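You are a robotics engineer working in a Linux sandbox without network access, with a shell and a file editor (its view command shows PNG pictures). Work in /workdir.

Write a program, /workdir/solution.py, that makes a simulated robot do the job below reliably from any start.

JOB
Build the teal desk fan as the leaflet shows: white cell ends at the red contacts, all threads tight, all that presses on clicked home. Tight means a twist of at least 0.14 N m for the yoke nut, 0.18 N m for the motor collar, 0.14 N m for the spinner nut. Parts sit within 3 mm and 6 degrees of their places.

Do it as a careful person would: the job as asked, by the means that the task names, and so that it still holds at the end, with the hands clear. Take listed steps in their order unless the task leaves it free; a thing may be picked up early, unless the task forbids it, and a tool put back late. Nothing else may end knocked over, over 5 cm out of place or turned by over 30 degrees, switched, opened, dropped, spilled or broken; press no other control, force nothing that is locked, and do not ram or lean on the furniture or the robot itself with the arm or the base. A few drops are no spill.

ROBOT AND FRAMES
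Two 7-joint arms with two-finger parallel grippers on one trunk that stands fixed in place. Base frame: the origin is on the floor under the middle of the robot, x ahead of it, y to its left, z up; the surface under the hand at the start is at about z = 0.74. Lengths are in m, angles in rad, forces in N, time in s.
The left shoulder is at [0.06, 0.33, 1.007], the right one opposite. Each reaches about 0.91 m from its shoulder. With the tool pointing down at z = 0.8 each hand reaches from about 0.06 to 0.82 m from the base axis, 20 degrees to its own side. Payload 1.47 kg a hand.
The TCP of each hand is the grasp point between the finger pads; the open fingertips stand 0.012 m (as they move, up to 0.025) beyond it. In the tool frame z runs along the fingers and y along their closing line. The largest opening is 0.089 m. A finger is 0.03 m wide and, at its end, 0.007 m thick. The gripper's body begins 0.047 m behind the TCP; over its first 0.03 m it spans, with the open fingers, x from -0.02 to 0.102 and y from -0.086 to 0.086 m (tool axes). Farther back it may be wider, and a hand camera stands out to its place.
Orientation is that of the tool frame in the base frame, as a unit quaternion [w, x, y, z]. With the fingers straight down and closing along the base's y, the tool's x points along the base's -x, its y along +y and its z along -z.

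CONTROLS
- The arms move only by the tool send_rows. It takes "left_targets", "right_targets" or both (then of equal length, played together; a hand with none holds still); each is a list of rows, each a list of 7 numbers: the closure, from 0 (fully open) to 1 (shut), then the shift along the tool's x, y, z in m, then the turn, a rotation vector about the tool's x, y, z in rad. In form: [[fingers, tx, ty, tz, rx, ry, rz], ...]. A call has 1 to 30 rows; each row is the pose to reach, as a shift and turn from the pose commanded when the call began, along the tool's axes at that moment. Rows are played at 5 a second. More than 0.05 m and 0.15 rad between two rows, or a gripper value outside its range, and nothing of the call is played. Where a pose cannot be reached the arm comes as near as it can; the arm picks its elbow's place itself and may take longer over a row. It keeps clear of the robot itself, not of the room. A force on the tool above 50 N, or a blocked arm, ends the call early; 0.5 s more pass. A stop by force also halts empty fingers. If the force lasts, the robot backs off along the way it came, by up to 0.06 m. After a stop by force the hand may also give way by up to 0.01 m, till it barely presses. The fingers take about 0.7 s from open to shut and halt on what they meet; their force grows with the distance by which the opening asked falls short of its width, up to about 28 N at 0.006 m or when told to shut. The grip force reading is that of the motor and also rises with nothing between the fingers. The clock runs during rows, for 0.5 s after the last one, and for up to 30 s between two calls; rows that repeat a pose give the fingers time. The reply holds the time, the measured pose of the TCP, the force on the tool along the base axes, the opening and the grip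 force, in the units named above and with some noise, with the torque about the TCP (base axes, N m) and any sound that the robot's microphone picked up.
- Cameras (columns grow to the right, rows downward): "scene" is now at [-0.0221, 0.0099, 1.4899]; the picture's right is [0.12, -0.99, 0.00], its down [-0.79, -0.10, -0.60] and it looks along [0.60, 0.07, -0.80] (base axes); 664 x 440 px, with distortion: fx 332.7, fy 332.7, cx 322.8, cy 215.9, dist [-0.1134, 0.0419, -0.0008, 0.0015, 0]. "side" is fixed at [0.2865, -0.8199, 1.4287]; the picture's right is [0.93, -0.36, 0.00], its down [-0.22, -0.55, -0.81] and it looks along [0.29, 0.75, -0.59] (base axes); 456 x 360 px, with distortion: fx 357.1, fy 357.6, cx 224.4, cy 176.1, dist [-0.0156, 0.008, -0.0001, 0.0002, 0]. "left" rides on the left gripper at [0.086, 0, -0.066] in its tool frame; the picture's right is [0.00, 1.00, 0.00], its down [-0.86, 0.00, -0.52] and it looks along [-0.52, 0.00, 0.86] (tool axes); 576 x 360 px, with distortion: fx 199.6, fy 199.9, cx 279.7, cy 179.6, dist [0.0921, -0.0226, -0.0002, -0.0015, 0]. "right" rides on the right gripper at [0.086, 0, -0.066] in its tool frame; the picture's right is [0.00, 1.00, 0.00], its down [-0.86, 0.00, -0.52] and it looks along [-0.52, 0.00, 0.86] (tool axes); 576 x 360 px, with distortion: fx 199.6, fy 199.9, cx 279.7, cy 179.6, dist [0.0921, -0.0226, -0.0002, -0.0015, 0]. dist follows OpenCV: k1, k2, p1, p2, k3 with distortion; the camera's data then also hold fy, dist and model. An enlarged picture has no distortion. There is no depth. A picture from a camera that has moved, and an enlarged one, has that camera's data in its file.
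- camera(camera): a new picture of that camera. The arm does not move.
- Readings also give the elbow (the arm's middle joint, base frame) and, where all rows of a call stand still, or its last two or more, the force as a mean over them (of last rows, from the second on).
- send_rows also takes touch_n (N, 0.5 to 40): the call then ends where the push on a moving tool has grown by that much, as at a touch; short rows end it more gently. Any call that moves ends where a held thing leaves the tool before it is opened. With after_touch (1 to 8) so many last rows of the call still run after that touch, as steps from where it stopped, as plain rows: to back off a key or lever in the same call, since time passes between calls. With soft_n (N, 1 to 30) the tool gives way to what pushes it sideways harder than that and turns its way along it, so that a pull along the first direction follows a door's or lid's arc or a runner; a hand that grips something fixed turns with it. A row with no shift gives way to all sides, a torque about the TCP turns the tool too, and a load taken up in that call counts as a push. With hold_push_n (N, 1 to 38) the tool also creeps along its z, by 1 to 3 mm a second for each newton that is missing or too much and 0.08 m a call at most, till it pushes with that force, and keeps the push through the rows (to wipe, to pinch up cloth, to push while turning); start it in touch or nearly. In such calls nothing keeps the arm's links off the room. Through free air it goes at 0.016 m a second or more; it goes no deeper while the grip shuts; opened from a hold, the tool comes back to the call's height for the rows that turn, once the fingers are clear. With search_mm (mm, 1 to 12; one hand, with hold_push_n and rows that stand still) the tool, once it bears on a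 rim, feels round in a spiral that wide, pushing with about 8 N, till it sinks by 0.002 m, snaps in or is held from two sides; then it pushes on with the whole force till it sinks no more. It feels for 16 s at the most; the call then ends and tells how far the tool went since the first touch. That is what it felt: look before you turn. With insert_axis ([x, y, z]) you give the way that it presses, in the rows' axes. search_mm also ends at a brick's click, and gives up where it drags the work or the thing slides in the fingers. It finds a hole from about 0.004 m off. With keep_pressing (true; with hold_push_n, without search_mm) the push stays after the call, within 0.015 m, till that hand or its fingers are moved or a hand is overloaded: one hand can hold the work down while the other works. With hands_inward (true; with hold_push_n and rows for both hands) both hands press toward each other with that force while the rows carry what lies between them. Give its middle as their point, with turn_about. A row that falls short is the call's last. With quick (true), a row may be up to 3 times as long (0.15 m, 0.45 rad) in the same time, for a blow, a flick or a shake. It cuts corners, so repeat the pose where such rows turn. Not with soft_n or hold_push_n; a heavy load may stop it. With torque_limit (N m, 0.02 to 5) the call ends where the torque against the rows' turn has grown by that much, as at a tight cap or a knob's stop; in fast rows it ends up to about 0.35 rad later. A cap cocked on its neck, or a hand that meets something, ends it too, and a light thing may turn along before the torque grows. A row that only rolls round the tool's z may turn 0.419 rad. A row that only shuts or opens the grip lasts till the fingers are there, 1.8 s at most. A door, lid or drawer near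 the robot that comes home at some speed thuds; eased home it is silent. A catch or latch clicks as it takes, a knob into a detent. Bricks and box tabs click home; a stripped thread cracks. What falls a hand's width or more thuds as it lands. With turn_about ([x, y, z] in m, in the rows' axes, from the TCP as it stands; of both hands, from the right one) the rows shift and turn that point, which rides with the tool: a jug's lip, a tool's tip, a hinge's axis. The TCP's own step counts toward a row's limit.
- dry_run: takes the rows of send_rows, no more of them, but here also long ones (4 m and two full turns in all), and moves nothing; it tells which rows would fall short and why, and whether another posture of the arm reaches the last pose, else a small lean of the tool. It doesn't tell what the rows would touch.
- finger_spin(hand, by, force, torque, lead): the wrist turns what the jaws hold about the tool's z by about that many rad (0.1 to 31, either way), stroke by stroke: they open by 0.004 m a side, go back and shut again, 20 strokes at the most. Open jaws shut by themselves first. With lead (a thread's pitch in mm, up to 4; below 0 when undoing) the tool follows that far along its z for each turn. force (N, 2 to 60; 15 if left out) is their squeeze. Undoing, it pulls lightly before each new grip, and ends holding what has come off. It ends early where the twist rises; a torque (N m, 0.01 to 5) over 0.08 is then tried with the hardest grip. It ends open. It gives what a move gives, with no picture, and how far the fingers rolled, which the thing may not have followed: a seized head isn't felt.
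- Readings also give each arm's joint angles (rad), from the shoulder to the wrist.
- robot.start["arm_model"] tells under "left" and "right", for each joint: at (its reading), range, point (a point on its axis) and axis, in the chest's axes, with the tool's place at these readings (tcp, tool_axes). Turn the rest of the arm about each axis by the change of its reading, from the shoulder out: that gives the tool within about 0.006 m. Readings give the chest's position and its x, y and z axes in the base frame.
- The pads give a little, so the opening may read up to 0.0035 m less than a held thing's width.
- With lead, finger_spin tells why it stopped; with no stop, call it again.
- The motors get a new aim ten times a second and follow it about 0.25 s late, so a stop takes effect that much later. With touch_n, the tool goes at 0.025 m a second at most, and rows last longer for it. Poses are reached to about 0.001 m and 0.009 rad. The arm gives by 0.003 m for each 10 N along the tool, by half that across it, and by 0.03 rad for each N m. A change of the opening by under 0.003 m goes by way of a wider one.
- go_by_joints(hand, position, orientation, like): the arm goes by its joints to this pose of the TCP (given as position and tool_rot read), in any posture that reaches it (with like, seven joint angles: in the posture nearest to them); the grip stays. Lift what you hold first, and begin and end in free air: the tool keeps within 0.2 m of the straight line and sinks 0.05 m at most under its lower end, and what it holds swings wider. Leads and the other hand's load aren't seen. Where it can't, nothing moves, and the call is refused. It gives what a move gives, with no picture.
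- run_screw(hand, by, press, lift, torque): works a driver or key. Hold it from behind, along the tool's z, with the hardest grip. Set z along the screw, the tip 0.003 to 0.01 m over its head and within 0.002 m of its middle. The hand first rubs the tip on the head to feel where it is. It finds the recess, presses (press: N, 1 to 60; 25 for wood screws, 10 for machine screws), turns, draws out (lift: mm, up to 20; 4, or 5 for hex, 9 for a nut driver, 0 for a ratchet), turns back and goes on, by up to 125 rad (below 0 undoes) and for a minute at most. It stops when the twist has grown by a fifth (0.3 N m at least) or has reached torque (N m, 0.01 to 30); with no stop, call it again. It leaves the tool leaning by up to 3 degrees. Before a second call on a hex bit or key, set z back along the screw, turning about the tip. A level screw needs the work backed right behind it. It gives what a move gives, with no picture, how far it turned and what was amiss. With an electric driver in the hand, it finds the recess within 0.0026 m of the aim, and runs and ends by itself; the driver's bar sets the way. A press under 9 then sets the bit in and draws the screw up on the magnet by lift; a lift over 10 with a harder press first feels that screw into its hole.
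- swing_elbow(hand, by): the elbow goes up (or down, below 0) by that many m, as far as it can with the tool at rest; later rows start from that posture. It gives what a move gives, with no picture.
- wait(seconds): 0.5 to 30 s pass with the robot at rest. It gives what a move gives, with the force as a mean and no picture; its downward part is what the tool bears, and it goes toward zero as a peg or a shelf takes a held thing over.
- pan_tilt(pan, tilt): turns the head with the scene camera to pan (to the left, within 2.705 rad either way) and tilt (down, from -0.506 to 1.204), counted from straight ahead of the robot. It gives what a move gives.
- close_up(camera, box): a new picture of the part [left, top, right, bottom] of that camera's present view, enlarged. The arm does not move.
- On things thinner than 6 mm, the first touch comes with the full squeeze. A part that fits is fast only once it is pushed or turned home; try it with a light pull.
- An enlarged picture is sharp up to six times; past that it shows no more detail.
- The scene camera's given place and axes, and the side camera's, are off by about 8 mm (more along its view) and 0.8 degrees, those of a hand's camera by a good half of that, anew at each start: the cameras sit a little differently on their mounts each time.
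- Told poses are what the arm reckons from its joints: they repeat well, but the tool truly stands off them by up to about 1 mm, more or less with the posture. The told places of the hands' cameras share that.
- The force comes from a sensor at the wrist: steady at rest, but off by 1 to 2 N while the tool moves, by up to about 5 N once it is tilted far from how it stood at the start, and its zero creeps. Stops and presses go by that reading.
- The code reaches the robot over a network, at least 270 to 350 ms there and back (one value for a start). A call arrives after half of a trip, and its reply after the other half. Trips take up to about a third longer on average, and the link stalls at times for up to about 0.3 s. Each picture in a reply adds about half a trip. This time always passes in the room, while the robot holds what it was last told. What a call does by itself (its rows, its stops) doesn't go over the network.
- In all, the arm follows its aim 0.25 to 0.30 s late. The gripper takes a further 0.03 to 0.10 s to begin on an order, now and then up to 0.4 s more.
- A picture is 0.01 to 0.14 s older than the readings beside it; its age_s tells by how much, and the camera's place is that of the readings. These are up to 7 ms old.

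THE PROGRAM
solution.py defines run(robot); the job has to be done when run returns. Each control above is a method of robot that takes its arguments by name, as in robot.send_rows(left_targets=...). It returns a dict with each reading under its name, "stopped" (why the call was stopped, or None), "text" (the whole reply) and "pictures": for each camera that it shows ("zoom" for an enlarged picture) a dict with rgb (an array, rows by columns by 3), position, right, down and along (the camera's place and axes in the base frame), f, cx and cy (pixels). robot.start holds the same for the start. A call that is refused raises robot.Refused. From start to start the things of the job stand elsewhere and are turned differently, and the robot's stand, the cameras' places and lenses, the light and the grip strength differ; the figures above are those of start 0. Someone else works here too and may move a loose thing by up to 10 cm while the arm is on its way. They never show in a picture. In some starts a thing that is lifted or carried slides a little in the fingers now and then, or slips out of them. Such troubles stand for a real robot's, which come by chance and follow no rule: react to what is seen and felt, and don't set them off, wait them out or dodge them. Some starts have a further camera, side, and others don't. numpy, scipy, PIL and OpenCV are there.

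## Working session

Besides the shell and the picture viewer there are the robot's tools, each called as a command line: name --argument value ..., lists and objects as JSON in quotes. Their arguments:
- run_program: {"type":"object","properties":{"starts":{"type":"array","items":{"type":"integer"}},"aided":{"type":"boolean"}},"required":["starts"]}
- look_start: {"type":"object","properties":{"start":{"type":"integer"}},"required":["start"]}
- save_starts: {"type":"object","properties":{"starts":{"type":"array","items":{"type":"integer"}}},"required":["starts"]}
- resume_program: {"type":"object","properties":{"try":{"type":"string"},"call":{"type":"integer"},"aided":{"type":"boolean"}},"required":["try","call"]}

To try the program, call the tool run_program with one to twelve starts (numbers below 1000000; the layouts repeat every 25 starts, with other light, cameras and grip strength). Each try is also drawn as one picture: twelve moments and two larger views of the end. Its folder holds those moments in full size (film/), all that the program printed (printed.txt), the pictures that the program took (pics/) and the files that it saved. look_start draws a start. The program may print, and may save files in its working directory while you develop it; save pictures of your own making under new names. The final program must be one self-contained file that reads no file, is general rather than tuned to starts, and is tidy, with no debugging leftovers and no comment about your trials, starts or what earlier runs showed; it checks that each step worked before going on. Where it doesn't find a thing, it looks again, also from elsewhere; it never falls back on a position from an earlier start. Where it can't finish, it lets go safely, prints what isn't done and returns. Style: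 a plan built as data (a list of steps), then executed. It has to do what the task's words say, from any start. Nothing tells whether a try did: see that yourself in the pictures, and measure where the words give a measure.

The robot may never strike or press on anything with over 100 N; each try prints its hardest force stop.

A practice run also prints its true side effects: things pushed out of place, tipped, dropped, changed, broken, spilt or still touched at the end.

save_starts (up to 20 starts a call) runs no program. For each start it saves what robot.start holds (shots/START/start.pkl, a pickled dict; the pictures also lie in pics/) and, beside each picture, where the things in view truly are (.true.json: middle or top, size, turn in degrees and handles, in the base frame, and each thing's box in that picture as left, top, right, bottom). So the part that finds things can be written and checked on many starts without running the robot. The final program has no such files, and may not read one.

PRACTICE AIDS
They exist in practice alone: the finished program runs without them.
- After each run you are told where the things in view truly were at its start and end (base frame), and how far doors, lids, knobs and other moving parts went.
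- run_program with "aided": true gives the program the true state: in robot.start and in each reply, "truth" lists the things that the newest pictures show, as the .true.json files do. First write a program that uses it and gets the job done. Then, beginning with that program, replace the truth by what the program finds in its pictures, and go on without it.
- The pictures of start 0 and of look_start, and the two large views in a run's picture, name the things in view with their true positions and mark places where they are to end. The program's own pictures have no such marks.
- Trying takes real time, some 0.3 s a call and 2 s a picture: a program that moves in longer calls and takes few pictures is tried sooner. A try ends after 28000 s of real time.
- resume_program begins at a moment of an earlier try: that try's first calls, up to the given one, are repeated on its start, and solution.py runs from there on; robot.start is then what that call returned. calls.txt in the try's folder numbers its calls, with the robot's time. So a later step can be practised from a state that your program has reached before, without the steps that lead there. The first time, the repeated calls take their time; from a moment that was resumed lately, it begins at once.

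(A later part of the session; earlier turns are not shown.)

run_program --starts '[169,170,171,172,173,174,175,176,177,178,179,180]'

```text
start 169: the program ran to its end; ended at 1246 s after 704 calls; force stops 0; side effects: none; picture: runs/042_start169/film.png
truly, at the start (base frame, m): desk fan base middle [0.603, -0.008, 0.75], turned -87.0 degrees; steel weight middle [0.448, -0.001, 0.75], turned 125.0 degrees; steel weight middle [0.5, -0.382, 0.75], turned -164.0 degrees; fan yoke middle [0.769, -0.291, 0.795], turned -83.0 degrees; fan drum middle [0.731, 0.172, 0.766], turned -83.0 degrees; fan motor middle [0.637, -0.288, 0.767], turned -78.0 degrees; desk fan impeller middle [0.573, 0.235, 0.749], turned -90.0 degrees; fan cell middle [0.397, -0.161, 0.749], turned -80.0 degrees; fan cell middle [0.466, -0.067, 0.749], turned 146.0 degrees; dial board middle [0.69, -0.49, 0.758], turned -168.0 degrees; base shell middle [0.394, 0.135, 0.765], turned 69.0 degrees; control knob middle [0.595, 0.15, 0.747], turned 156.0 degrees; control knob middle [0.456, -0.438, 0.747], turned -39.0 degrees; yoke nut middle [0.619, -0.129, 0.748], turned 100.0 degrees; pivot clip middle [0.706, -0.141, 0.747], turned -177.0 degrees; pivot clip middle [0.566, -0.36, 0.747], turned 69.0 degrees
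truly, at the end (base frame, m): desk fan base middle [0.324, -0.024, 0.75], turned -92.0 degrees; steel weight middle [0.337, -0.075, 0.754], turned 88.0 degrees; steel weight middle [0.34, 0.027, 0.754], turned -92.0 degrees; fan yoke middle [0.338, -0.024, 0.829], turned -93.0 degrees; fan drum middle [0.338, -0.023, 0.866], turned -93.0 degrees; fan motor middle [0.338, -0.023, 0.871], turned -94.0 degrees; desk fan impeller middle [0.337, -0.023, 0.88], turned -49.0 degrees; fan cell middle [0.32, -0.023, 0.757], turned -92.0 degrees; fan cell middle [0.354, -0.025, 0.757], turned -92.0 degrees; dial board middle [0.282, -0.022, 0.766], turned -92.0 degrees; base shell middle [0.324, -0.024, 0.772], turned -93.0 degrees; control knob middle [0.281, -0.044, 0.782], turned -131.0 degrees; control knob middle [0.283, 0.0, 0.782], turned -27.0 degrees; yoke nut middle [0.338, -0.024, 0.788], turned 138.0 degrees; pivot clip middle [0.334, -0.1, 0.887], turned -93.0 degrees; pivot clip middle [0.342, 0.052, 0.887], turned 87.0 degrees
All steps are done.

start 170: the program ran to its end; ended at 1250 s after 702 calls; force stops 0; side effects: none; picture: runs/042_start170/film.png
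truly, at the start (base frame, m): desk fan base middle [0.623, 0.005, 0.75], turned -92.0 degrees; steel weight middle [0.445, -0.191, 0.75], turned -146.0 degrees; steel weight middle [0.747, -0.207, 0.75], turned 49.0 degrees; fan yoke middle [0.65, -0.278, 0.795], turned -107.0 degrees; fan drum middle [0.668, 0.205, 0.766], turned -95.0 degrees; fan motor middle [0.731, -0.105, 0.767], turned -89.0 degrees; desk fan impeller middle [0.502, 0.413, 0.749], turned 93.0 degrees; fan cell middle [0.54, -0.18, 0.754], turned -105.0 degrees; fan cell middle [0.666, -0.104, 0.749], turned -169.0 degrees; dial board middle [0.574, -0.408, 0.758], turned -151.0 degrees; base shell middle [0.441, 0.115, 0.765], turned 29.0 degrees; control knob middle [0.512, -0.093, 0.747], turned 141.0 degrees; control knob middle [0.423, -0.032, 0.747], turned 151.0 degrees; yoke nut middle [0.369, -0.299, 0.748], turned 6.0 degrees; pivot clip middle [0.777, -0.089, 0.747], turned 129.0 degrees; pivot clip middle [0.575, -0.469, 0.747], turned -105.0 degrees
truly, at the end (base frame, m): desk fan base middle [0.409, 0.073, 0.75], turned -92.0 degrees; steel weight middle [0.424, 0.124, 0.754], turned -92.0 degrees; steel weight middle [0.421, 0.021, 0.754], turned 88.0 degrees; fan yoke middle [0.423, 0.073, 0.829], turned -92.0 degrees; fan drum middle [0.423, 0.072, 0.866], turned -92.0 degrees; fan motor middle [0.423, 0.072, 0.871], turned -92.0 degrees; desk fan impeller middle [0.423, 0.072, 0.88], turned 97.0 degrees; fan cell middle [0.405, 0.073, 0.758], turned -92.0 degrees; fan cell middle [0.439, 0.072, 0.757], turned -92.0 degrees; dial board middle [0.367, 0.074, 0.766], turned -92.0 degrees; base shell middle [0.409, 0.073, 0.772], turned -91.0 degrees; control knob middle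 [0.366, 0.052, 0.782], turned 140.0 degrees; control knob middle [0.368, 0.096, 0.782], turned 60.0 degrees; yoke nut middle [0.423, 0.073, 0.788], turned 62.0 degrees; pivot clip middle [0.42, -0.003, 0.887], turned -92.0 degrees; pivot clip middle [0.425, 0.149, 0.887], turned -93.0 degrees
All steps are done.

start 171: the program ran to its end; ended at 2069 s after 1112 calls; force stops 0; side effects: none; picture: runs/042_start171/film.png
truly, at the start (base frame, m): desk fan base middle [0.61, 0.172, 0.75], turned -73.0 degrees; steel weight middle [0.49, 0.228, 0.75], turned -15.0 degrees; steel weight middle [0.523, -0.069, 0.75], turned 124.0 degrees; fan yoke middle [0.761, -0.097, 0.795], turned -87.0 degrees; fan drum middle [0.736, 0.366, 0.766], turned -89.0 degrees; fan motor middle [0.396, 0.069, 0.767], turned 99.0 degrees; desk fan impeller middle [0.51, 0.572, 0.749], turned 110.0 degrees; fan cell middle [0.549, 0.025, 0.755], turned -88.0 degrees; fan cell middle [0.515, 0.023, 0.755], turned -88.0 degrees; dial board middle [0.622, -0.047, 0.758], turned 178.0 degrees; base shell middle [0.53, 0.383, 0.765], turned 81.0 degrees; control knob middle [0.757, 0.015, 0.747], turned 134.0 degrees; control knob middle [0.488, 0.146, 0.747], turned -150.0 degrees; yoke nut middle [0.77, -0.245, 0.748], turned 59.0 degrees; pivot clip middle [0.584, -0.171, 0.747], turned 152.0 degrees; pivot clip middle [0.351, -0.116, 0.747], turned -83.0 degrees
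truly, at the end (base frame, m): desk fan base middle [0.399, 0.003, 0.75], turned -92.0 degrees; steel weight middle [0.415, 0.054, 0.754], turned -92.0 degrees; steel weight middle [0.412, -0.049, 0.754], turned 88.0 degrees; fan yoke middle [0.414, 0.003, 0.829], turned -92.0 degrees; fan drum middle [0.414, 0.003, 0.866], turned -92.0 degrees; fan motor middle [0.413, 0.003, 0.871], turned 87.0 degrees; desk fan impeller middle [0.413, 0.003, 0.88], turned 97.0 degrees; fan cell middle [0.429, 0.002, 0.758], turned -92.0 degrees; fan cell middle [0.395, 0.003, 0.758], turned -92.0 degrees; dial board middle [0.357, 0.004, 0.766], turned 89.0 degrees; base shell middle [0.399, 0.003, 0.772], turned -92.0 degrees; control knob middle [0.357, -0.018, 0.782], turned -153.0 degrees; control knob middle [0.358, 0.026, 0.782], turned -120.0 degrees; yoke nut middle [0.413, 0.002, 0.788], turned 114.0 degrees; pivot clip middle [0.417, 0.078, 0.887], turned -92.0 degrees; pivot clip middle [0.411, -0.073, 0.887], turned -93.0 degrees
cell: the cell2 is not where it was seen
cell: the fingers did not get the cell2
cell: the fingers did not get the cell2
cell: the cell1 is not where it was seen
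cell: the cell1 is nowhere to be seen
cell: the fingers did not get the cell1
cell: the fingers did not get the cell1
knob: the knob1 is no longer under the hand as it seemed to be
knob: the fingers did not get the knob1
knob: the fingers did not get the knob1
knob: the fingers did not get the knob1
knob: the fingers did not get the knob1
knob: the fingers did not get the knob1
knob: the knob1 is not where it was seen
All steps are done.

start 172: the program ran to its end; ended at 1266 s after 705 calls; force stops 0; side effects: none; picture: runs/042_start172/film.png
truly, at the start (base frame, m): desk fan base middle [0.406, 0.024, 0.75], turned -170.0 degrees; steel weight middle [0.428, -0.383, 0.75], turned -31.0 degrees; steel weight middle [0.669, -0.413, 0.75], turned -101.0 degrees; fan yoke middle [0.751, -0.383, 0.795], turned -87.0 degrees; fan drum middle [0.669, 0.161, 0.766], turned -1.0 degrees; fan motor middle [0.633, 0.05, 0.767], turned -123.0 degrees; desk fan impeller middle [0.647, 0.352, 0.749], turned -152.0 degrees; fan cell middle [0.727, -0.115, 0.749], turned 135.0 degrees; fan cell middle [0.642, -0.112, 0.749], turned 80.0 degrees; dial board middle [0.862, -0.398, 0.758], turned 92.0 degrees; base shell middle [0.435, 0.203, 0.765], turned 13.0 degrees; control knob middle [0.66, -0.266, 0.747], turned -73.0 degrees; control knob middle [0.428, -0.186, 0.747], turned -143.0 degrees; yoke nut middle [0.752, -0.183, 0.748], turned -6.0 degrees; pivot clip middle [0.803, -0.384, 0.747], turned -2.0 degrees; pivot clip middle [0.682, -0.477, 0.747], turned 141.0 degrees
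truly, at the end (base frame, m): desk fan base middle [0.413, 0.007, 0.75], turned -91.0 degrees; steel weight middle [0.428, 0.058, 0.754], turned 89.0 degrees; steel weight middle [0.427, -0.045, 0.754], turned -91.0 degrees; fan yoke middle [0.428, 0.007, 0.829], turned -91.0 degrees; fan drum middle [0.427, 0.008, 0.866], turned 89.0 degrees; fan motor middle [0.427, 0.008, 0.871], turned -91.0 degrees; desk fan impeller middle [0.427, 0.009, 0.88], turned -114.0 degrees; fan cell middle [0.409, 0.007, 0.758], turned -91.0 degrees; fan cell middle [0.443, 0.007, 0.758], turned -91.0 degrees; dial board middle [0.371, 0.008, 0.766], turned 89.0 degrees; base shell middle [0.413, 0.007, 0.772], turned -91.0 degrees; control knob middle [0.371, -0.014, 0.782], turned -89.0 degrees; control knob middle [0.372, 0.03, 0.782], turned -159.0 degrees; yoke nut middle [0.427, 0.007, 0.788], turned -7.0 degrees; pivot clip middle [0.429, 0.083, 0.887], turned 88.0 degrees; pivot clip middle [0.426, -0.069, 0.887], turned -91.0 degrees
All steps are done.

start 173: the program ran to its end; ended at 1318 s after 738 calls; force stops 0; side effects: none; picture: runs/042_start173/film.png
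truly, at the start (base frame, m): desk fan base middle [0.561, 0.08, 0.75], turned -91.0 degrees; steel weight middle [0.722, -0.036, 0.75], turned -102.0 degrees; steel weight middle [0.414, -0.233, 0.75], turned -81.0 degrees; fan yoke middle [0.749, -0.172, 0.795], turned -96.0 degrees; fan drum middle [0.743, 0.183, 0.766], turned -87.0 degrees; fan motor middle [0.694, -0.239, 0.767], turned 39.0 degrees; desk fan impeller middle [0.573, 0.47, 0.749], turned -129.0 degrees; fan cell middle [0.542, -0.171, 0.749], turned 45.0 degrees; fan cell middle [0.383, -0.127, 0.749], turned -71.0 degrees; dial board middle [0.445, -0.296, 0.758], turned -39.0 degrees; base shell middle [0.535, 0.276, 0.765], turned 72.0 degrees; control knob middle [0.408, 0.004, 0.747], turned -86.0 degrees; control knob middle [0.64, -0.21, 0.747], turned -20.0 degrees; yoke nut middle [0.539, -0.275, 0.748], turned -48.0 degrees; pivot clip middle [0.741, -0.292, 0.747], turned 175.0 degrees; pivot clip middle [0.387, 0.071, 0.747], turned -28.0 degrees
truly, at the end (base frame, m): desk fan base middle [0.503, 0.063, 0.75], turned -91.0 degrees; steel weight middle [0.516, 0.012, 0.754], turned 89.0 degrees; steel weight middle [0.518, 0.113, 0.754], turned -91.0 degrees; fan yoke middle [0.517, 0.062, 0.829], turned -92.0 degrees; fan drum middle [0.517, 0.063, 0.866], turned -92.0 degrees; fan motor middle [0.517, 0.062, 0.871], turned 88.0 degrees; desk fan impeller middle [0.517, 0.063, 0.88], turned -119.0 degrees; fan cell middle [0.533, 0.062, 0.757], turned -91.0 degrees; fan cell middle [0.499, 0.063, 0.757], turned -91.0 degrees; dial board middle [0.461, 0.064, 0.766], turned -91.0 degrees; base shell middle [0.503, 0.063, 0.772], turned -91.0 degrees; control knob middle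 [0.462, 0.086, 0.782], turned -147.0 degrees; control knob middle [0.461, 0.042, 0.782], turned -36.0 degrees; yoke nut middle [0.517, 0.062, 0.788], turned 10.0 degrees; pivot clip middle [0.519, 0.138, 0.887], turned -91.0 degrees; pivot clip middle [0.515, -0.014, 0.887], turned 88.0 degrees
All steps are done.

start 174: the program ran to its end; ended at 1574 s after 902 calls; force stops 0; side effects: none; picture: runs/042_start174/film.png
truly, at the start (base frame, m): desk fan base middle [0.603, 0.005, 0.75], turned -90.0 degrees; steel weight middle [0.524, -0.321, 0.75], turned -40.0 degrees; steel weight middle [0.635, -0.121, 0.75], turned 34.0 degrees; fan yoke middle [0.759, -0.307, 0.795], turned -91.0 degrees; fan drum middle [0.712, 0.215, 0.766], turned -88.0 degrees; fan motor middle [0.81, -0.377, 0.767], turned -46.0 degrees; desk fan impeller middle [0.408, 0.41, 0.749], turned 176.0 degrees; fan cell middle [0.523, -0.17, 0.755], turned 170.0 degrees; fan cell middle [0.44, 0.067, 0.749], turned 5.0 degrees; dial board middle [0.609, -0.363, 0.758], turned -171.0 degrees; base shell middle [0.39, 0.186, 0.765], turned 175.0 degrees; control knob middle [0.539, -0.384, 0.747], turned 7.0 degrees; control knob middle [0.699, -0.214, 0.747], turned 53.0 degrees; yoke nut middle [0.776, -0.065, 0.748], turned 170.0 degrees; pivot clip middle [0.672, -0.431, 0.747], turned 142.0 degrees; pivot clip middle [0.723, -0.15, 0.747], turned 136.0 degrees
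truly, at the end (base frame, m): desk fan base middle [0.518, -0.032, 0.75], turned -92.0 degrees; steel weight middle [0.534, 0.018, 0.754], turned 89.0 degrees; steel weight middle [0.531, -0.084, 0.754], turned 88.0 degrees; fan yoke middle [0.533, -0.032, 0.829], turned -92.0 degrees; fan drum middle [0.533, -0.032, 0.866], turned -92.0 degrees; fan motor middle [0.533, -0.032, 0.871], turned -93.0 degrees; desk fan impeller middle [0.533, -0.032, 0.88], turned 170.0 degrees; fan cell middle [0.548, -0.033, 0.757], turned -91.0 degrees; fan cell middle [0.514, -0.032, 0.758], turned -91.0 degrees; dial board middle [0.476, -0.031, 0.766], turned -91.0 degrees; base shell middle [0.518, -0.032, 0.772], turned -91.0 degrees; control knob middle [0.477, -0.009, 0.782], turned 5.0 degrees; control knob middle [0.476, -0.053, 0.782], turned 26.0 degrees; yoke nut middle [0.532, -0.032, 0.788], turned -142.0 degrees; pivot clip middle [0.536, 0.044, 0.887], turned -93.0 degrees; pivot clip middle [0.529, -0.108, 0.887], turned -92.0 degrees
cell: the fingers did not get the cell2
cell: the fingers did not get the cell2
cell: the fingers did not get the cell2
dial board: the board has slipped out of the fingers
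yoke nut: the nut has slipped out of the fingers
yoke nut: the nut does not go home
All steps are done.

start 175: the program ran to its end; ended at 1285 s after 742 calls; force stops 0; side effects: none; picture: runs/042_start175/film.png
truly, at the start (base frame, m): desk fan base middle [0.594, -0.018, 0.75], turned -94.0 degrees; steel weight middle [0.637, -0.136, 0.75], turned -124.0 degrees; steel weight middle [0.579, -0.302, 0.75], turned 80.0 degrees; fan yoke middle [0.866, -0.342, 0.795], turned -89.0 degrees; fan drum middle [0.697, 0.224, 0.766], turned 176.0 degrees; fan motor middle [0.71, -0.287, 0.767], turned -166.0 degrees; desk fan impeller middle [0.517, 0.428, 0.749], turned 20.0 degrees; fan cell middle [0.632, -0.239, 0.755], turned -171.0 degrees; fan cell middle [0.406, -0.198, 0.749], turned -156.0 degrees; dial board middle [0.432, -0.3, 0.758], turned -84.0 degrees; base shell middle [0.483, 0.202, 0.765], turned 8.0 degrees; control knob middle [0.517, -0.174, 0.747], turned 124.0 degrees; control knob middle [0.762, -0.014, 0.747], turned -97.0 degrees; yoke nut middle [0.706, -0.148, 0.748], turned 92.0 degrees; pivot clip middle [0.749, -0.223, 0.747], turned 104.0 degrees; pivot clip middle [0.745, -0.356, 0.747], turned 61.0 degrees
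truly, at the end (base frame, m): desk fan base middle [0.409, 0.004, 0.75], turned -91.0 degrees; steel weight middle [0.422, -0.048, 0.754], turned -91.0 degrees; steel weight middle [0.425, 0.054, 0.754], turned 89.0 degrees; fan yoke middle [0.424, 0.004, 0.829], turned -92.0 degrees; fan drum middle [0.424, 0.004, 0.866], turned -92.0 degrees; fan motor middle [0.424, 0.004, 0.871], turned -92.0 degrees; desk fan impeller middle [0.424, 0.004, 0.88], turned 25.0 degrees; fan cell middle [0.439, 0.003, 0.758], turned -92.0 degrees; fan cell middle [0.405, 0.004, 0.758], turned -92.0 degrees; dial board middle [0.367, 0.005, 0.766], turned -91.0 degrees; base shell middle [0.409, 0.004, 0.772], turned -91.0 degrees; control knob middle [0.368, 0.027, 0.782], turned 107.0 degrees; control knob middle [0.367, -0.017, 0.782], turned -129.0 degrees; yoke nut middle [0.423, 0.003, 0.788], turned 132.0 degrees; pivot clip middle [0.426, 0.08, 0.887], turned -92.0 degrees; pivot clip middle [0.421, -0.072, 0.887], turned 88.0 degrees
cell: the fingers did not get the cell2
cell: the fingers did not get the cell2
motor collar: the collar is not where it was seen
All steps are done.

start 176: the program ran to its end; ended at 1305 s after 701 calls; force stops 0; side effects: none; picture: runs/042_start176/film.png
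truly, at the start (base frame, m): desk fan base middle [0.571, -0.009, 0.75], turned -94.0 degrees; steel weight middle [0.702, -0.409, 0.75], turned 174.0 degrees; steel weight middle [0.406, 0.037, 0.75], turned -132.0 degrees; fan yoke middle [0.773, -0.391, 0.795], turned -87.0 degrees; fan drum middle [0.738, 0.213, 0.766], turned 92.0 degrees; fan motor middle [0.566, 0.157, 0.767], turned 15.0 degrees; desk fan impeller middle [0.545, 0.393, 0.749], turned 138.0 degrees; fan cell middle [0.599, -0.235, 0.749], turned 102.0 degrees; fan cell middle [0.393, -0.166, 0.749], turned -138.0 degrees; dial board middle [0.414, -0.371, 0.758], turned 95.0 degrees; base shell middle [0.438, 0.185, 0.765], turned 109.0 degrees; control knob middle [0.696, -0.153, 0.747], turned -68.0 degrees; control knob middle [0.45, -0.285, 0.747], turned 176.0 degrees; yoke nut middle [0.694, -0.023, 0.748], turned -101.0 degrees; pivot clip middle [0.795, -0.28, 0.747], turned -3.0 degrees; pivot clip middle [0.537, -0.284, 0.747], turned -48.0 degrees
truly, at the end (base frame, m): desk fan base middle [0.531, 0.0, 0.75], turned -91.0 degrees; steel weight middle [0.544, -0.052, 0.754], turned -91.0 degrees; steel weight middle [0.546, 0.05, 0.754], turned -92.0 degrees; fan yoke middle [0.545, -0.001, 0.829], turned -92.0 degrees; fan drum middle [0.545, -0.001, 0.866], turned 88.0 degrees; fan motor middle [0.545, -0.001, 0.871], turned -92.0 degrees; desk fan impeller middle [0.545, -0.001, 0.88], turned 98.0 degrees; fan cell middle [0.561, -0.001, 0.758], turned -92.0 degrees; fan cell middle [0.527, 0.0, 0.758], turned -91.0 degrees; dial board middle [0.489, 0.001, 0.766], turned 89.0 degrees; base shell middle [0.531, 0.0, 0.772], turned -91.0 degrees; control knob middle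 [0.488, -0.021, 0.782], turned -39.0 degrees; control knob middle [0.489, 0.023, 0.782], turned 175.0 degrees; yoke nut middle [0.545, -0.001, 0.788], turned -75.0 degrees; pivot clip middle [0.543, -0.077, 0.887], turned 88.0 degrees; pivot clip middle [0.547, 0.075, 0.887], turned 88.0 degrees
base: the base has slipped out of the fingers
All steps are done.

start 177: the program ran to its end; ended at 1512 s after 846 calls; force stops 0; side effects: none; picture: runs/042_start177/film.png
truly, at the start (base frame, m): desk fan base middle [0.476, 0.121, 0.75], turned 177.0 degrees; steel weight middle [0.904, -0.269, 0.75], turned -32.0 degrees; steel weight middle [0.815, -0.231, 0.75], turned 1.0 degrees; fan yoke middle [0.776, -0.274, 0.795], turned -90.0 degrees; fan drum middle [0.748, 0.27, 0.766], turned -89.0 degrees; fan motor middle [0.62, -0.197, 0.767], turned -104.0 degrees; desk fan impeller middle [0.506, 0.322, 0.749], turned 32.0 degrees; fan cell middle [0.601, -0.126, 0.749], turned -89.0 degrees; fan cell middle [0.518, -0.086, 0.755], turned -92.0 degrees; dial board middle [0.391, -0.004, 0.758], turned 13.0 degrees; base shell middle [0.712, 0.046, 0.765], turned -107.0 degrees; control knob middle [0.42, -0.074, 0.747], turned 136.0 degrees; control knob middle [0.547, -0.178, 0.747], turned -168.0 degrees; yoke nut middle [0.593, 0.057, 0.748], turned -106.0 degrees; pivot clip middle [0.516, 0.021, 0.747], turned 62.0 degrees; pivot clip middle [0.492, -0.313, 0.747], turned 8.0 degrees
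truly, at the end (base frame, m): desk fan base middle [0.412, 0.031, 0.75], turned -92.0 degrees; steel weight middle [0.424, -0.021, 0.754], turned 88.0 degrees; steel weight middle [0.427, 0.081, 0.754], turned 88.0 degrees; fan yoke middle [0.425, 0.03, 0.829], turned -92.0 degrees; fan drum middle [0.425, 0.03, 0.866], turned -92.0 degrees; fan motor middle [0.425, 0.03, 0.871], turned -92.0 degrees; desk fan impeller middle [0.425, 0.03, 0.88], turned 24.0 degrees; fan cell middle [0.408, 0.031, 0.758], turned -92.0 degrees; fan cell middle [0.442, 0.03, 0.758], turned -92.0 degrees; dial board middle [0.37, 0.032, 0.766], turned 88.0 degrees; base shell middle [0.412, 0.031, 0.772], turned -92.0 degrees; control knob middle [0.37, 0.054, 0.782], turned 44.0 degrees; control knob middle [0.369, 0.01, 0.782], turned 175.0 degrees; yoke nut middle [0.426, 0.03, 0.788], turned -21.0 degrees; pivot clip middle [0.422, -0.046, 0.887], turned 88.0 degrees; pivot clip middle [0.428, 0.106, 0.887], turned 88.0 degrees
impeller: the impeller is no longer under the hand as it seemed to be
impeller: the impeller is not where it was seen
All steps are done.

start 178: the program ran to its end; ended at 1527 s after 879 calls; force stops 0; side effects: none; picture: runs/042_start178/film.png
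truly, at the start (base frame, m): desk fan base middle [0.597, -0.029, 0.75], turned -88.0 degrees; steel weight middle [0.668, -0.178, 0.75], turned -53.0 degrees; steel weight middle [0.399, -0.113, 0.75], turned -110.0 degrees; fan yoke middle [0.796, -0.363, 0.795], turned -91.0 degrees; fan drum middle [0.711, 0.195, 0.766], turned 77.0 degrees; fan motor middle [0.692, -0.331, 0.767], turned 160.0 degrees; desk fan impeller middle [0.429, 0.361, 0.749], turned -150.0 degrees; fan cell middle [0.477, -0.263, 0.749], turned -30.0 degrees; fan cell middle [0.591, -0.322, 0.749], turned -40.0 degrees; dial board middle [0.737, -0.506, 0.758], turned 66.0 degrees; base shell middle [0.478, 0.134, 0.765], turned -4.0 degrees; control knob middle [0.487, -0.073, 0.747], turned 128.0 degrees; control knob middle [0.702, -0.054, 0.747], turned -23.0 degrees; yoke nut middle [0.777, 0.043, 0.748], turned -147.0 degrees; pivot clip middle [0.548, -0.403, 0.747], turned 119.0 degrees; pivot clip middle [0.581, -0.506, 0.747], turned 158.0 degrees
truly, at the end (base frame, m): desk fan base middle [0.352, 0.003, 0.75], turned -93.0 degrees; steel weight middle [0.363, -0.05, 0.754], turned 87.0 degrees; steel weight middle [0.368, 0.052, 0.754], turned -92.0 degrees; fan yoke middle [0.366, 0.002, 0.829], turned -93.0 degrees; fan drum middle [0.366, 0.002, 0.866], turned 87.0 degrees; fan motor middle [0.367, 0.003, 0.871], turned 86.0 degrees; desk fan impeller middle [0.367, 0.003, 0.88], turned -120.0 degrees; fan cell middle [0.348, 0.003, 0.758], turned -93.0 degrees; fan cell middle [0.382, 0.001, 0.758], turned -93.0 degrees; dial board middle [0.31, 0.004, 0.766], turned -92.0 degrees; base shell middle [0.352, 0.003, 0.772], turned -93.0 degrees; control knob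 middle [0.311, 0.026, 0.782], turned 96.0 degrees; control knob middle [0.309, -0.017, 0.782], turned -56.0 degrees; yoke nut middle [0.366, 0.002, 0.788], turned -98.0 degrees; pivot clip middle [0.371, 0.078, 0.887], turned -94.0 degrees; pivot clip middle [0.362, -0.074, 0.887], turned -93.0 degrees
cell: the cell1 has slipped out of the fingers
dial board: the board has slipped out of the fingers
drum: the drum has slipped out of the fingers
All steps are done.

start 179: the program ran to its end; ended at 1343 s after 740 calls; force stops 0; side effects: none; picture: runs/042_start179/film.png
truly, at the start (base frame, m): desk fan base middle [0.595, -0.009, 0.75], turned -92.0 degrees; steel weight middle [0.61, -0.129, 0.75], turned 27.0 degrees; steel weight middle [0.587, -0.251, 0.75], turned -102.0 degrees; fan yoke middle [0.754, -0.367, 0.795], turned -96.0 degrees; fan drum middle [0.687, 0.175, 0.766], turned -77.0 degrees; fan motor middle [0.704, -0.047, 0.767], turned 76.0 degrees; desk fan impeller middle [0.423, 0.392, 0.749], turned 50.0 degrees; fan cell middle [0.55, -0.181, 0.755], turned -90.0 degrees; fan cell middle [0.405, -0.114, 0.749], turned 90.0 degrees; dial board middle [0.631, -0.452, 0.758], turned 165.0 degrees; base shell middle [0.378, 0.138, 0.765], turned 88.0 degrees; control knob middle [0.766, -0.2, 0.747], turned 136.0 degrees; control knob middle [0.635, -0.302, 0.747], turned 172.0 degrees; yoke nut middle [0.335, -0.163, 0.748], turned 136.0 degrees; pivot clip middle [0.497, -0.329, 0.747], turned -119.0 degrees; pivot clip middle [0.358, -0.305, 0.747], turned 2.0 degrees
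truly, at the end (base frame, m): desk fan base middle [0.522, -0.012, 0.75], turned -91.0 degrees; steel weight middle [0.536, 0.039, 0.754], turned 89.0 degrees; steel weight middle [0.535, -0.063, 0.754], turned -91.0 degrees; fan yoke middle [0.536, -0.012, 0.829], turned -91.0 degrees; fan drum middle [0.536, -0.012, 0.866], turned -91.0 degrees; fan motor middle [0.536, -0.012, 0.871], turned 90.0 degrees; desk fan impeller middle [0.536, -0.012, 0.88], turned 97.0 degrees; fan cell middle [0.552, -0.012, 0.757], turned -91.0 degrees; fan cell middle [0.518, -0.012, 0.757], turned -91.0 degrees; dial board middle [0.48, -0.011, 0.766], turned 89.0 degrees; base shell middle [0.522, -0.012, 0.772], turned -91.0 degrees; control knob middle [0.479, -0.033, 0.782], turned 73.0 degrees; control knob middle [0.48, 0.011, 0.782], turned -155.0 degrees; yoke nut middle [0.536, -0.012, 0.788], turned 163.0 degrees; pivot clip middle [0.534, -0.088, 0.887], turned -91.0 degrees; pivot clip middle [0.538, 0.064, 0.887], turned 89.0 degrees
weight: the weight2 is no longer under the hand as it seemed to be
cell: the cell2 is not where it was seen
impeller: the impeller has slipped out of the fingers
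grille: the grille has slipped out of the fingers
All steps are done.

start 180: the program ran to its end; ended at 1366 s after 757 calls; force stops 0; side effects: none; picture: runs/042_start180/film.png
truly, at the start (base frame, m): desk fan base middle [0.618, -0.059, 0.75], turned -2.0 degrees; steel weight middle [0.619, -0.203, 0.75], turned 90.0 degrees; steel weight middle [0.575, -0.291, 0.75], turned 102.0 degrees; fan yoke middle [0.739, -0.403, 0.795], turned -76.0 degrees; fan drum middle [0.676, 0.119, 0.766], turned 93.0 degrees; fan motor middle [0.628, -0.336, 0.767], turned 58.0 degrees; desk fan impeller middle [0.585, 0.342, 0.749], turned -28.0 degrees; fan cell middle [0.541, -0.201, 0.755], turned -95.0 degrees; fan cell middle [0.379, -0.205, 0.749], turned 56.0 degrees; dial board middle [0.405, -0.335, 0.758], turned 46.0 degrees; base shell middle [0.466, 0.058, 0.765], turned 90.0 degrees; control knob middle [0.782, -0.144, 0.747], turned -5.0 degrees; control knob middle [0.435, -0.161, 0.747], turned 45.0 degrees; yoke nut middle [0.393, -0.437, 0.748], turned -154.0 degrees; pivot clip middle [0.905, -0.342, 0.747], turned -54.0 degrees; pivot clip middle [0.468, -0.048, 0.747], turned -68.0 degrees
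truly, at the end (base frame, m): desk fan base middle [0.363, 0.034, 0.75], turned -91.0 degrees; steel weight middle [0.378, 0.085, 0.754], turned 88.0 degrees; steel weight middle [0.375, -0.017, 0.754], turned -91.0 degrees; fan yoke middle [0.377, 0.034, 0.829], turned -92.0 degrees; fan drum middle [0.376, 0.034, 0.866], turned 88.0 degrees; fan motor middle [0.377, 0.034, 0.871], turned 88.0 degrees; desk fan impeller middle [0.377, 0.034, 0.88], turned -47.0 degrees; fan cell middle [0.393, 0.034, 0.758], turned -92.0 degrees; fan cell middle [0.359, 0.034, 0.757], turned -91.0 degrees; dial board middle [0.321, 0.035, 0.766], turned 89.0 degrees; base shell middle [0.363, 0.034, 0.772], turned -91.0 degrees; control knob middle [0.321, 0.013, 0.782], turned -7.0 degrees; control knob middle [0.322, 0.057, 0.782], turned 14.0 degrees; yoke nut middle [0.377, 0.034, 0.788], turned -80.0 degrees; pivot clip middle [0.379, 0.11, 0.887], turned -92.0 degrees; pivot clip middle [0.374, -0.042, 0.887], turned -92.0 degrees
impeller: the impeller is no longer under the hand as it seemed to be
impeller: the impeller is not where it was seen
All steps are done.
```

```bash
cd /workdir; cat dev/ends.py; python dev/ends.py 042 /workdir/v/ends.png; ls runs/042_start171 runs/042_start171/film; cmp solution.py dev/final_1500.py && echo same
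```

```text
import sys,glob,cv2,numpy as np
# ends.py RUN out.png : the fan in the last frame of each try
ims=[]
for d in sorted(glob.glob(f'/workdir/runs/{sys.argv[1]}_start*')):
    f=sorted(glob.glob(d+'/film/*.png'))[-1]; im=cv2.imread(f)
    h,w=im.shape[:2]; c=im[int(h*.25):int(h*.78),int(w*.22):int(w*.78)]
    c=cv2.resize(c,(480,300),interpolation=cv2.INTER_CUBIC); cv2.putText(c,d.split('/')[-1],(3,14),0,0.5,(0,255,255),1); ims.append(c)
while len(ims)%3: ims.append(np.zeros_like(ims[0]))
cv2.imwrite(sys.argv[2],np.vstack([np.hstack(ims[k:k+3]) for k in range(0,len(ims),3)]))
runs/042_start171:
calls.txt
film
film.png
pics
printed.txt
solution.py

runs/042_start171/film:
00_0s.png
01_75s.png
02_133s.png
03_192s.png
04_306s.png
05_476s.png
06_732s.png
07_954s.png
08_1177s.png
09_1378s.png
10_1695s.png
11_2069s.png
same
```

View /workdir/v/ends.png

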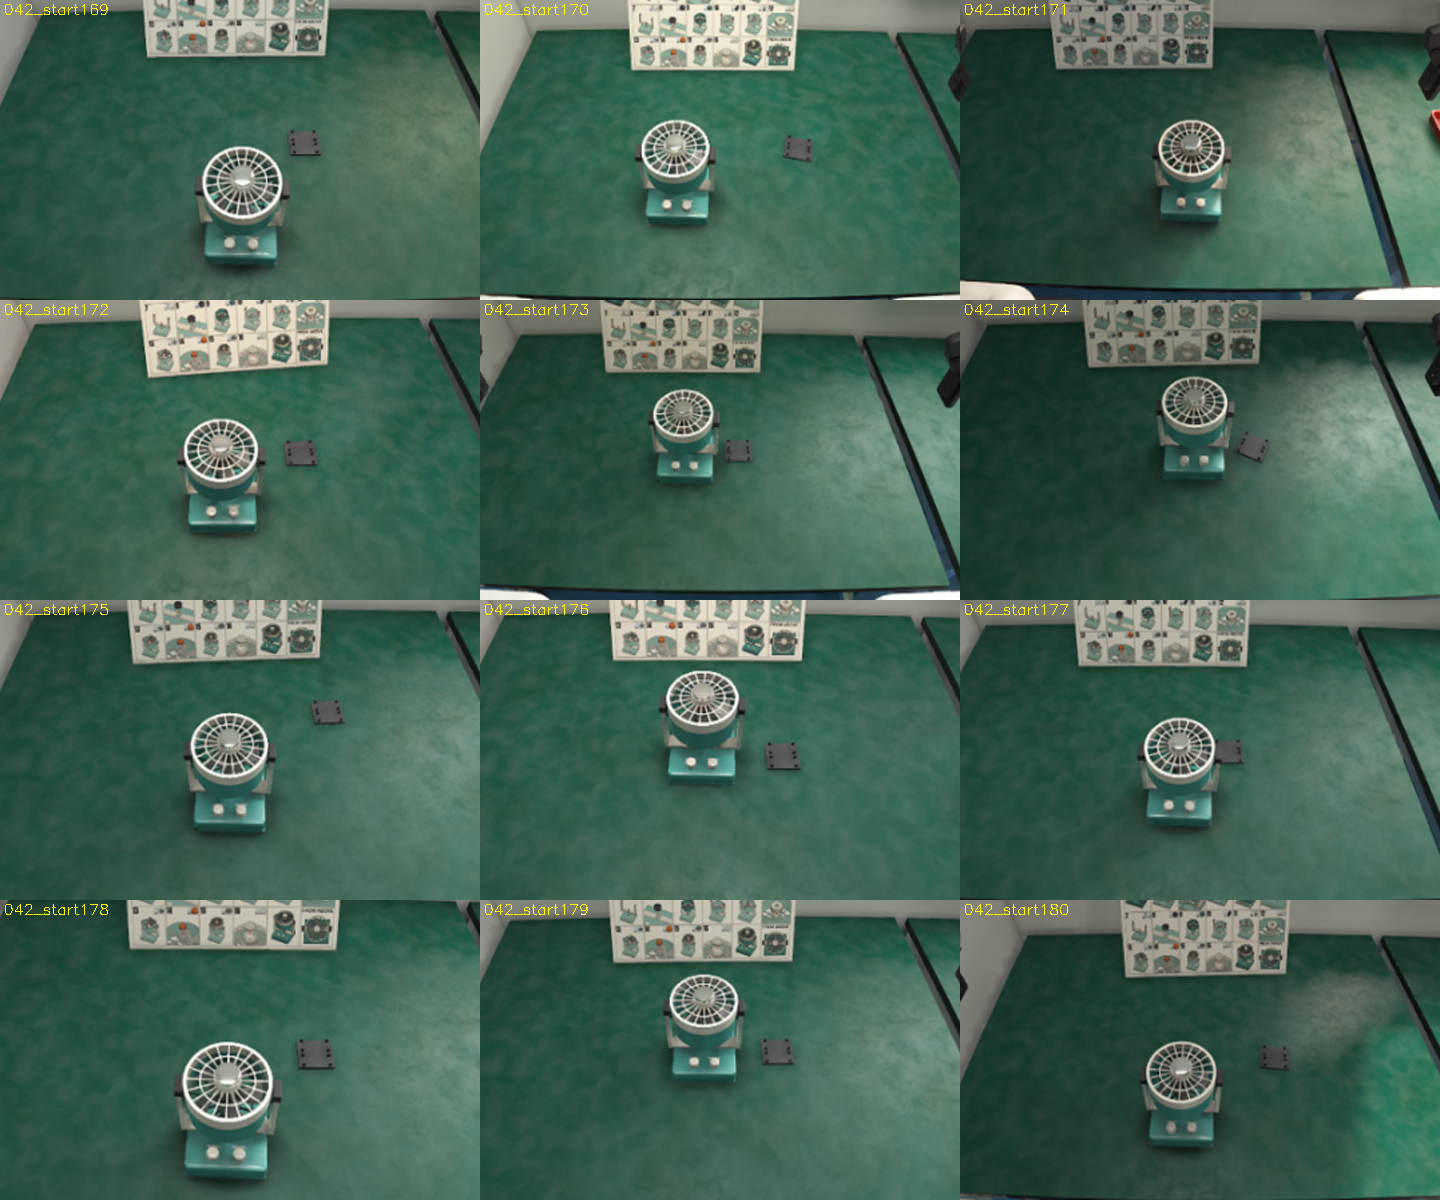

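```bash
cd /workdir/runs; head -3 042_start174/calls.txt | cut -c1-250; for s in 171 174 175; do ls 042_start$s/pics | grep -c png; done; ls 042_start174/pics | grep png | sed -n 25,90p | tr '\n' ' '; echo; sed -n 150,260p 042_start174/calls.txt | cut -c1-110
```

```text
1 4.1 s go_by_joints
2 7.9 s go_by_joints
3 9.2 s pan_tilt
332
219
180
063_zoom.png 071_zoom.png 078_zoom.png 081_zoom.png 087_zoom.png 094_zoom.png 097_zoom.png 099_zoom.png 106_zoom.png 107_zoom.png 119_zoom.png 121_zoom.png 124_zoom.png 126_zoom.png 133_zoom.png 134_zoom.png 146_zoom.png 148_zoom.png 150_zoom.png 153_zoom.png 158_zoom.png 159_zoom.png 174_zoom.png 177_zoom.png 179_zoom.png 181_zoom.png 184_zoom.png 189_zoom.png 191_zoom.png 193_zoom.png 196_zoom.png 201_zoom.png 203_zoom.png 205_zoom.png 208_zoom.png 213_zoom.png 215_zoom.png 217_zoom.png 220_zoom.png 228_zoom.png 236_zoom.png 238_zoom.png 243_zoom.png 244_zoom.png 259_zoom.png 261_zoom.png 263_zoom.png 266_zoom.png 273_zoom.png 274_zoom.png 275_zoom.png 276_zoom.png 277_zoom.png 278_zoom.png 279_zoom.png 282_zoom.png 284_zoom.png 287_zoom.png 289_zoom.png 292_zoom.png 298_zoom.png 305_zoom.png 307_zoom.png 313_zoom.png 314_zoom.png 325_zoom.png 
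150 270.2 s close_up
151 272.8 s go_by_joints
152 273.2 s close_up
153 274.8 s send_rows
154 275.2 s close_up
155 276.8 s send_rows
156 279.4 s send_rows
157 279.8 s close_up
158 282.0 s send_rows
159 283.9 s send_rows
160 286.4 s go_by_joints
161 286.7 s close_up
162 290.8 s go_by_joints
163 291.1 s close_up
164 292.6 s send_rows
165 292.9 s close_up
166 294.5 s send_rows
167 297.2 s send_rows
168 297.6 s close_up
169 299.8 s send_rows
170 302.0 s send_rows
171 306.0 s go_by_joints
172 306.3 s close_up
173 309.1 s go_by_joints
174 309.4 s close_up
175 310.8 s send_rows
176 311.1 s close_up
177 312.8 s send_rows
178 315.6 s send_rows
179 315.9 s close_up
180 318.1 s send_rows
181 319.9 s send_rows
182 322.4 s go_by_joints
183 322.7 s close_up
184 327.5 s go_by_joints
185 327.8 s close_up
186 329.2 s send_rows
187 329.5 s close_up
188 331.1 s send_rows
189 333.9 s send_rows
190 334.2 s close_up
191 336.6 s send_rows
192 338.1 s send_rows
193 339.3 s send_rows
194 342.2 s go_by_joints
195 344.6 s go_by_joints
196 345.0 s close_up
197 347.1 s send_rows
198 348.6 s send_rows
199 350.3 s send_rows
200 351.7 s send_rows
201 352.9 s go_by_joints
202 355.6 s go_by_joints
203 355.9 s close_up
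204 358.6 s send_rows
205 358.9 s close_up
206 360.8 s send_rows
207 362.0 s send_rows
208 363.0 s send_rows
209 365.0 s go_by_joints
210 365.4 s close_up
211 366.0 s close_up
212 367.7 s send_rows
213 370.2 s send_rows
214 371.2 s send_rows
215 372.4 s send_rows
216 373.4 s send_rows
217 374.4 s send_rows
218 375.4 s send_rows
219 376.4 s send_rows
220 377.5 s send_rows
221 378.7 s send_rows
222 380.6 s send_rows
223 382.8 s send_rows
224 385.1 s send_rows
225 385.5 s close_up
226 388.3 s go_by_joints
227 388.6 s close_up
228 391.4 s go_by_joints
229 391.7 s close_up
230 394.4 s send_rows
231 394.8 s close_up
232 396.9 s send_rows
233 398.6 s send_rows
234 399.6 s send_rows
235 402.2 s go_by_joints
236 403.8 s send_rows
237 406.1 s go_by_joints
238 406.4 s close_up
239 407.1 s close_up
240 407.5 s close_up
241 408.0 s close_up
242 408.6 s close_up
243 409.0 s close_up
244 409.5 s close_up
245 417.1 s go_by_joints
246 417.4 s close_up
247 418.8 s send_rows
248 419.1 s close_up
249 448.0 s go_by_joints
250 448.3 s close_up
251 449.8 s send_rows
252 450.0 s close_up
253 451.9 s send_rows
254 454.4 s send_rows
255 454.8 s close_up
256 456.9 s send_rows
257 458.7 s send_rows
258 459.9 s send_rows
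259 463.4 s go_by_joints
260 464.5 s go_by_joints
```

```bash
cd /workdir; cat > /tmp/m.py <<'E'
import sys,cv2,numpy as np,glob,os
d,out=sys.argv[1:3]; lo,hi=map(int,sys.argv[3:5]); ims=[]
for f in sorted(glob.glob(f'/workdir/runs/{d}/pics/*.png')):
    n=int(os.path.basename(f).split('_')[0])
    if lo<=n<=hi:
        im=cv2.imread(f); k=min(300/im.shape[1],225/im.shape[0]); im=cv2.resize(im,None,fx=k,fy=k,interpolation=cv2.INTER_AREA)
        t=np.zeros((225,300,3),np.uint8); t[:im.shape[0],:im.shape[1]]=im[:225,:300]; t=np.uint8(255*(t/255.)**0.7)
        cv2.putText(t,str(n),(3,16),0,0.6,(0,255,255),2); ims.append(t)
while len(ims)%6: ims.append(np.zeros_like(ims[0]))
cv2.imwrite(out,np.vstack([np.hstack(ims[k:k+6]) for k in range(0,len(ims),6)]))
E
python /tmp/m.py 042_start174 v/m1.png 170 244; ls runs/042_start171/pics | grep png | cut -d_ -f1 | tr '\n' ' ' | cut -c1-900
```

```text
000 000 000 000 005 006 007 008 009 010 011 013 033 035 038 040 043 044 047 050 056 064 066 075 083 086 088 090 091 094 096 099 1002 1004 1006 1008 1014 1015 1027 1029 1031 1036 1038 1045 1046 105 106 1087 1089 1090 1092 1099 1101 1108 1109 1111 1113 1121 1127 1129 1135 1136 1152 1154 1156 1158 1164 1165 1176 123 126 128 130 136 137 154 157 160 162 163 164 165 166 167 168 170 172 175 177 180 185 187 189 192 197 199 201 205 212 219 221 226 227 242 244 247 249 250 251 252 253 254 255 257 259 261 264 266 268 270 272 274 277 280 282 285 287 290 292 294 296 299 301 304 306 309 311 313 315 319 321 323 325 327 329 332 334 336 338 341 343 345 347 350 352 354 356 359 361 363 365 368 370 372 374 377 379 382 384 388 390 393 395 398 400 402 404 408 410 413 415 418 420 422 424 427 430 433 435 438 440 442 444 446 448 451 453 455 456 457 458 459 460 461 463 465 467 469 471 473 476 478 481 485 487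 489 4
```

View /workdir/v/m1.png

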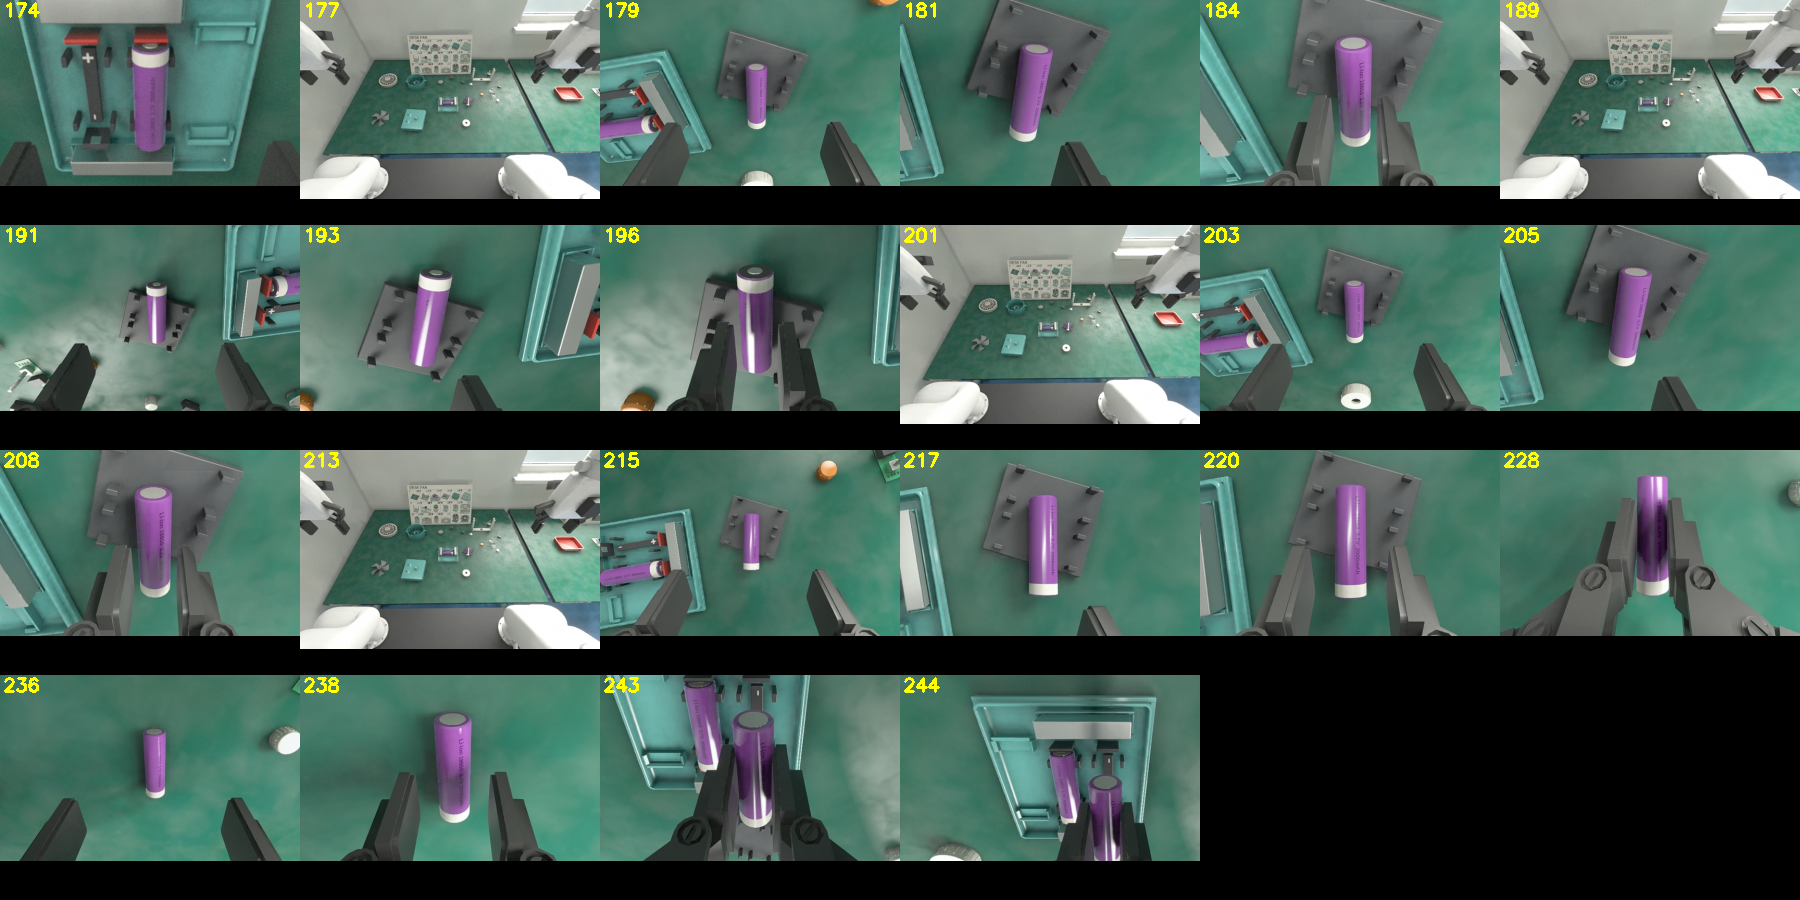

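```bash
cd /workdir; python /tmp/m.py 042_start171 v/m1.png 154 246; python - <<'E'
import glob,os
ns=sorted(int(os.path.basename(f).split('_')[0]) for f in glob.glob('/workdir/runs/042_start171/pics/*.png'))
print([n for n in ns if 480<n<900])
E
```

```text
[481, 485, 487, 489, 492, 496, 498, 500, 503, 511, 517, 519, 524, 525, 540, 542, 544, 546, 552, 553, 563, 565, 568, 570, 576, 577, 587, 589, 591, 593, 596, 599, 601, 603, 608, 610, 612, 617, 619, 621, 626, 628, 631, 636, 638, 640, 645, 647, 649, 650, 651, 652, 653, 654, 655, 657, 659, 661, 663, 670, 671, 688, 690, 692, 694, 700, 707, 709, 715, 716, 727, 729, 731, 733, 738, 744, 747, 752, 753, 759, 760, 771, 773, 775, 777, 782, 783, 850, 853, 855, 857, 863, 864, 874, 876, 878, 880, 886, 887, 899]
```

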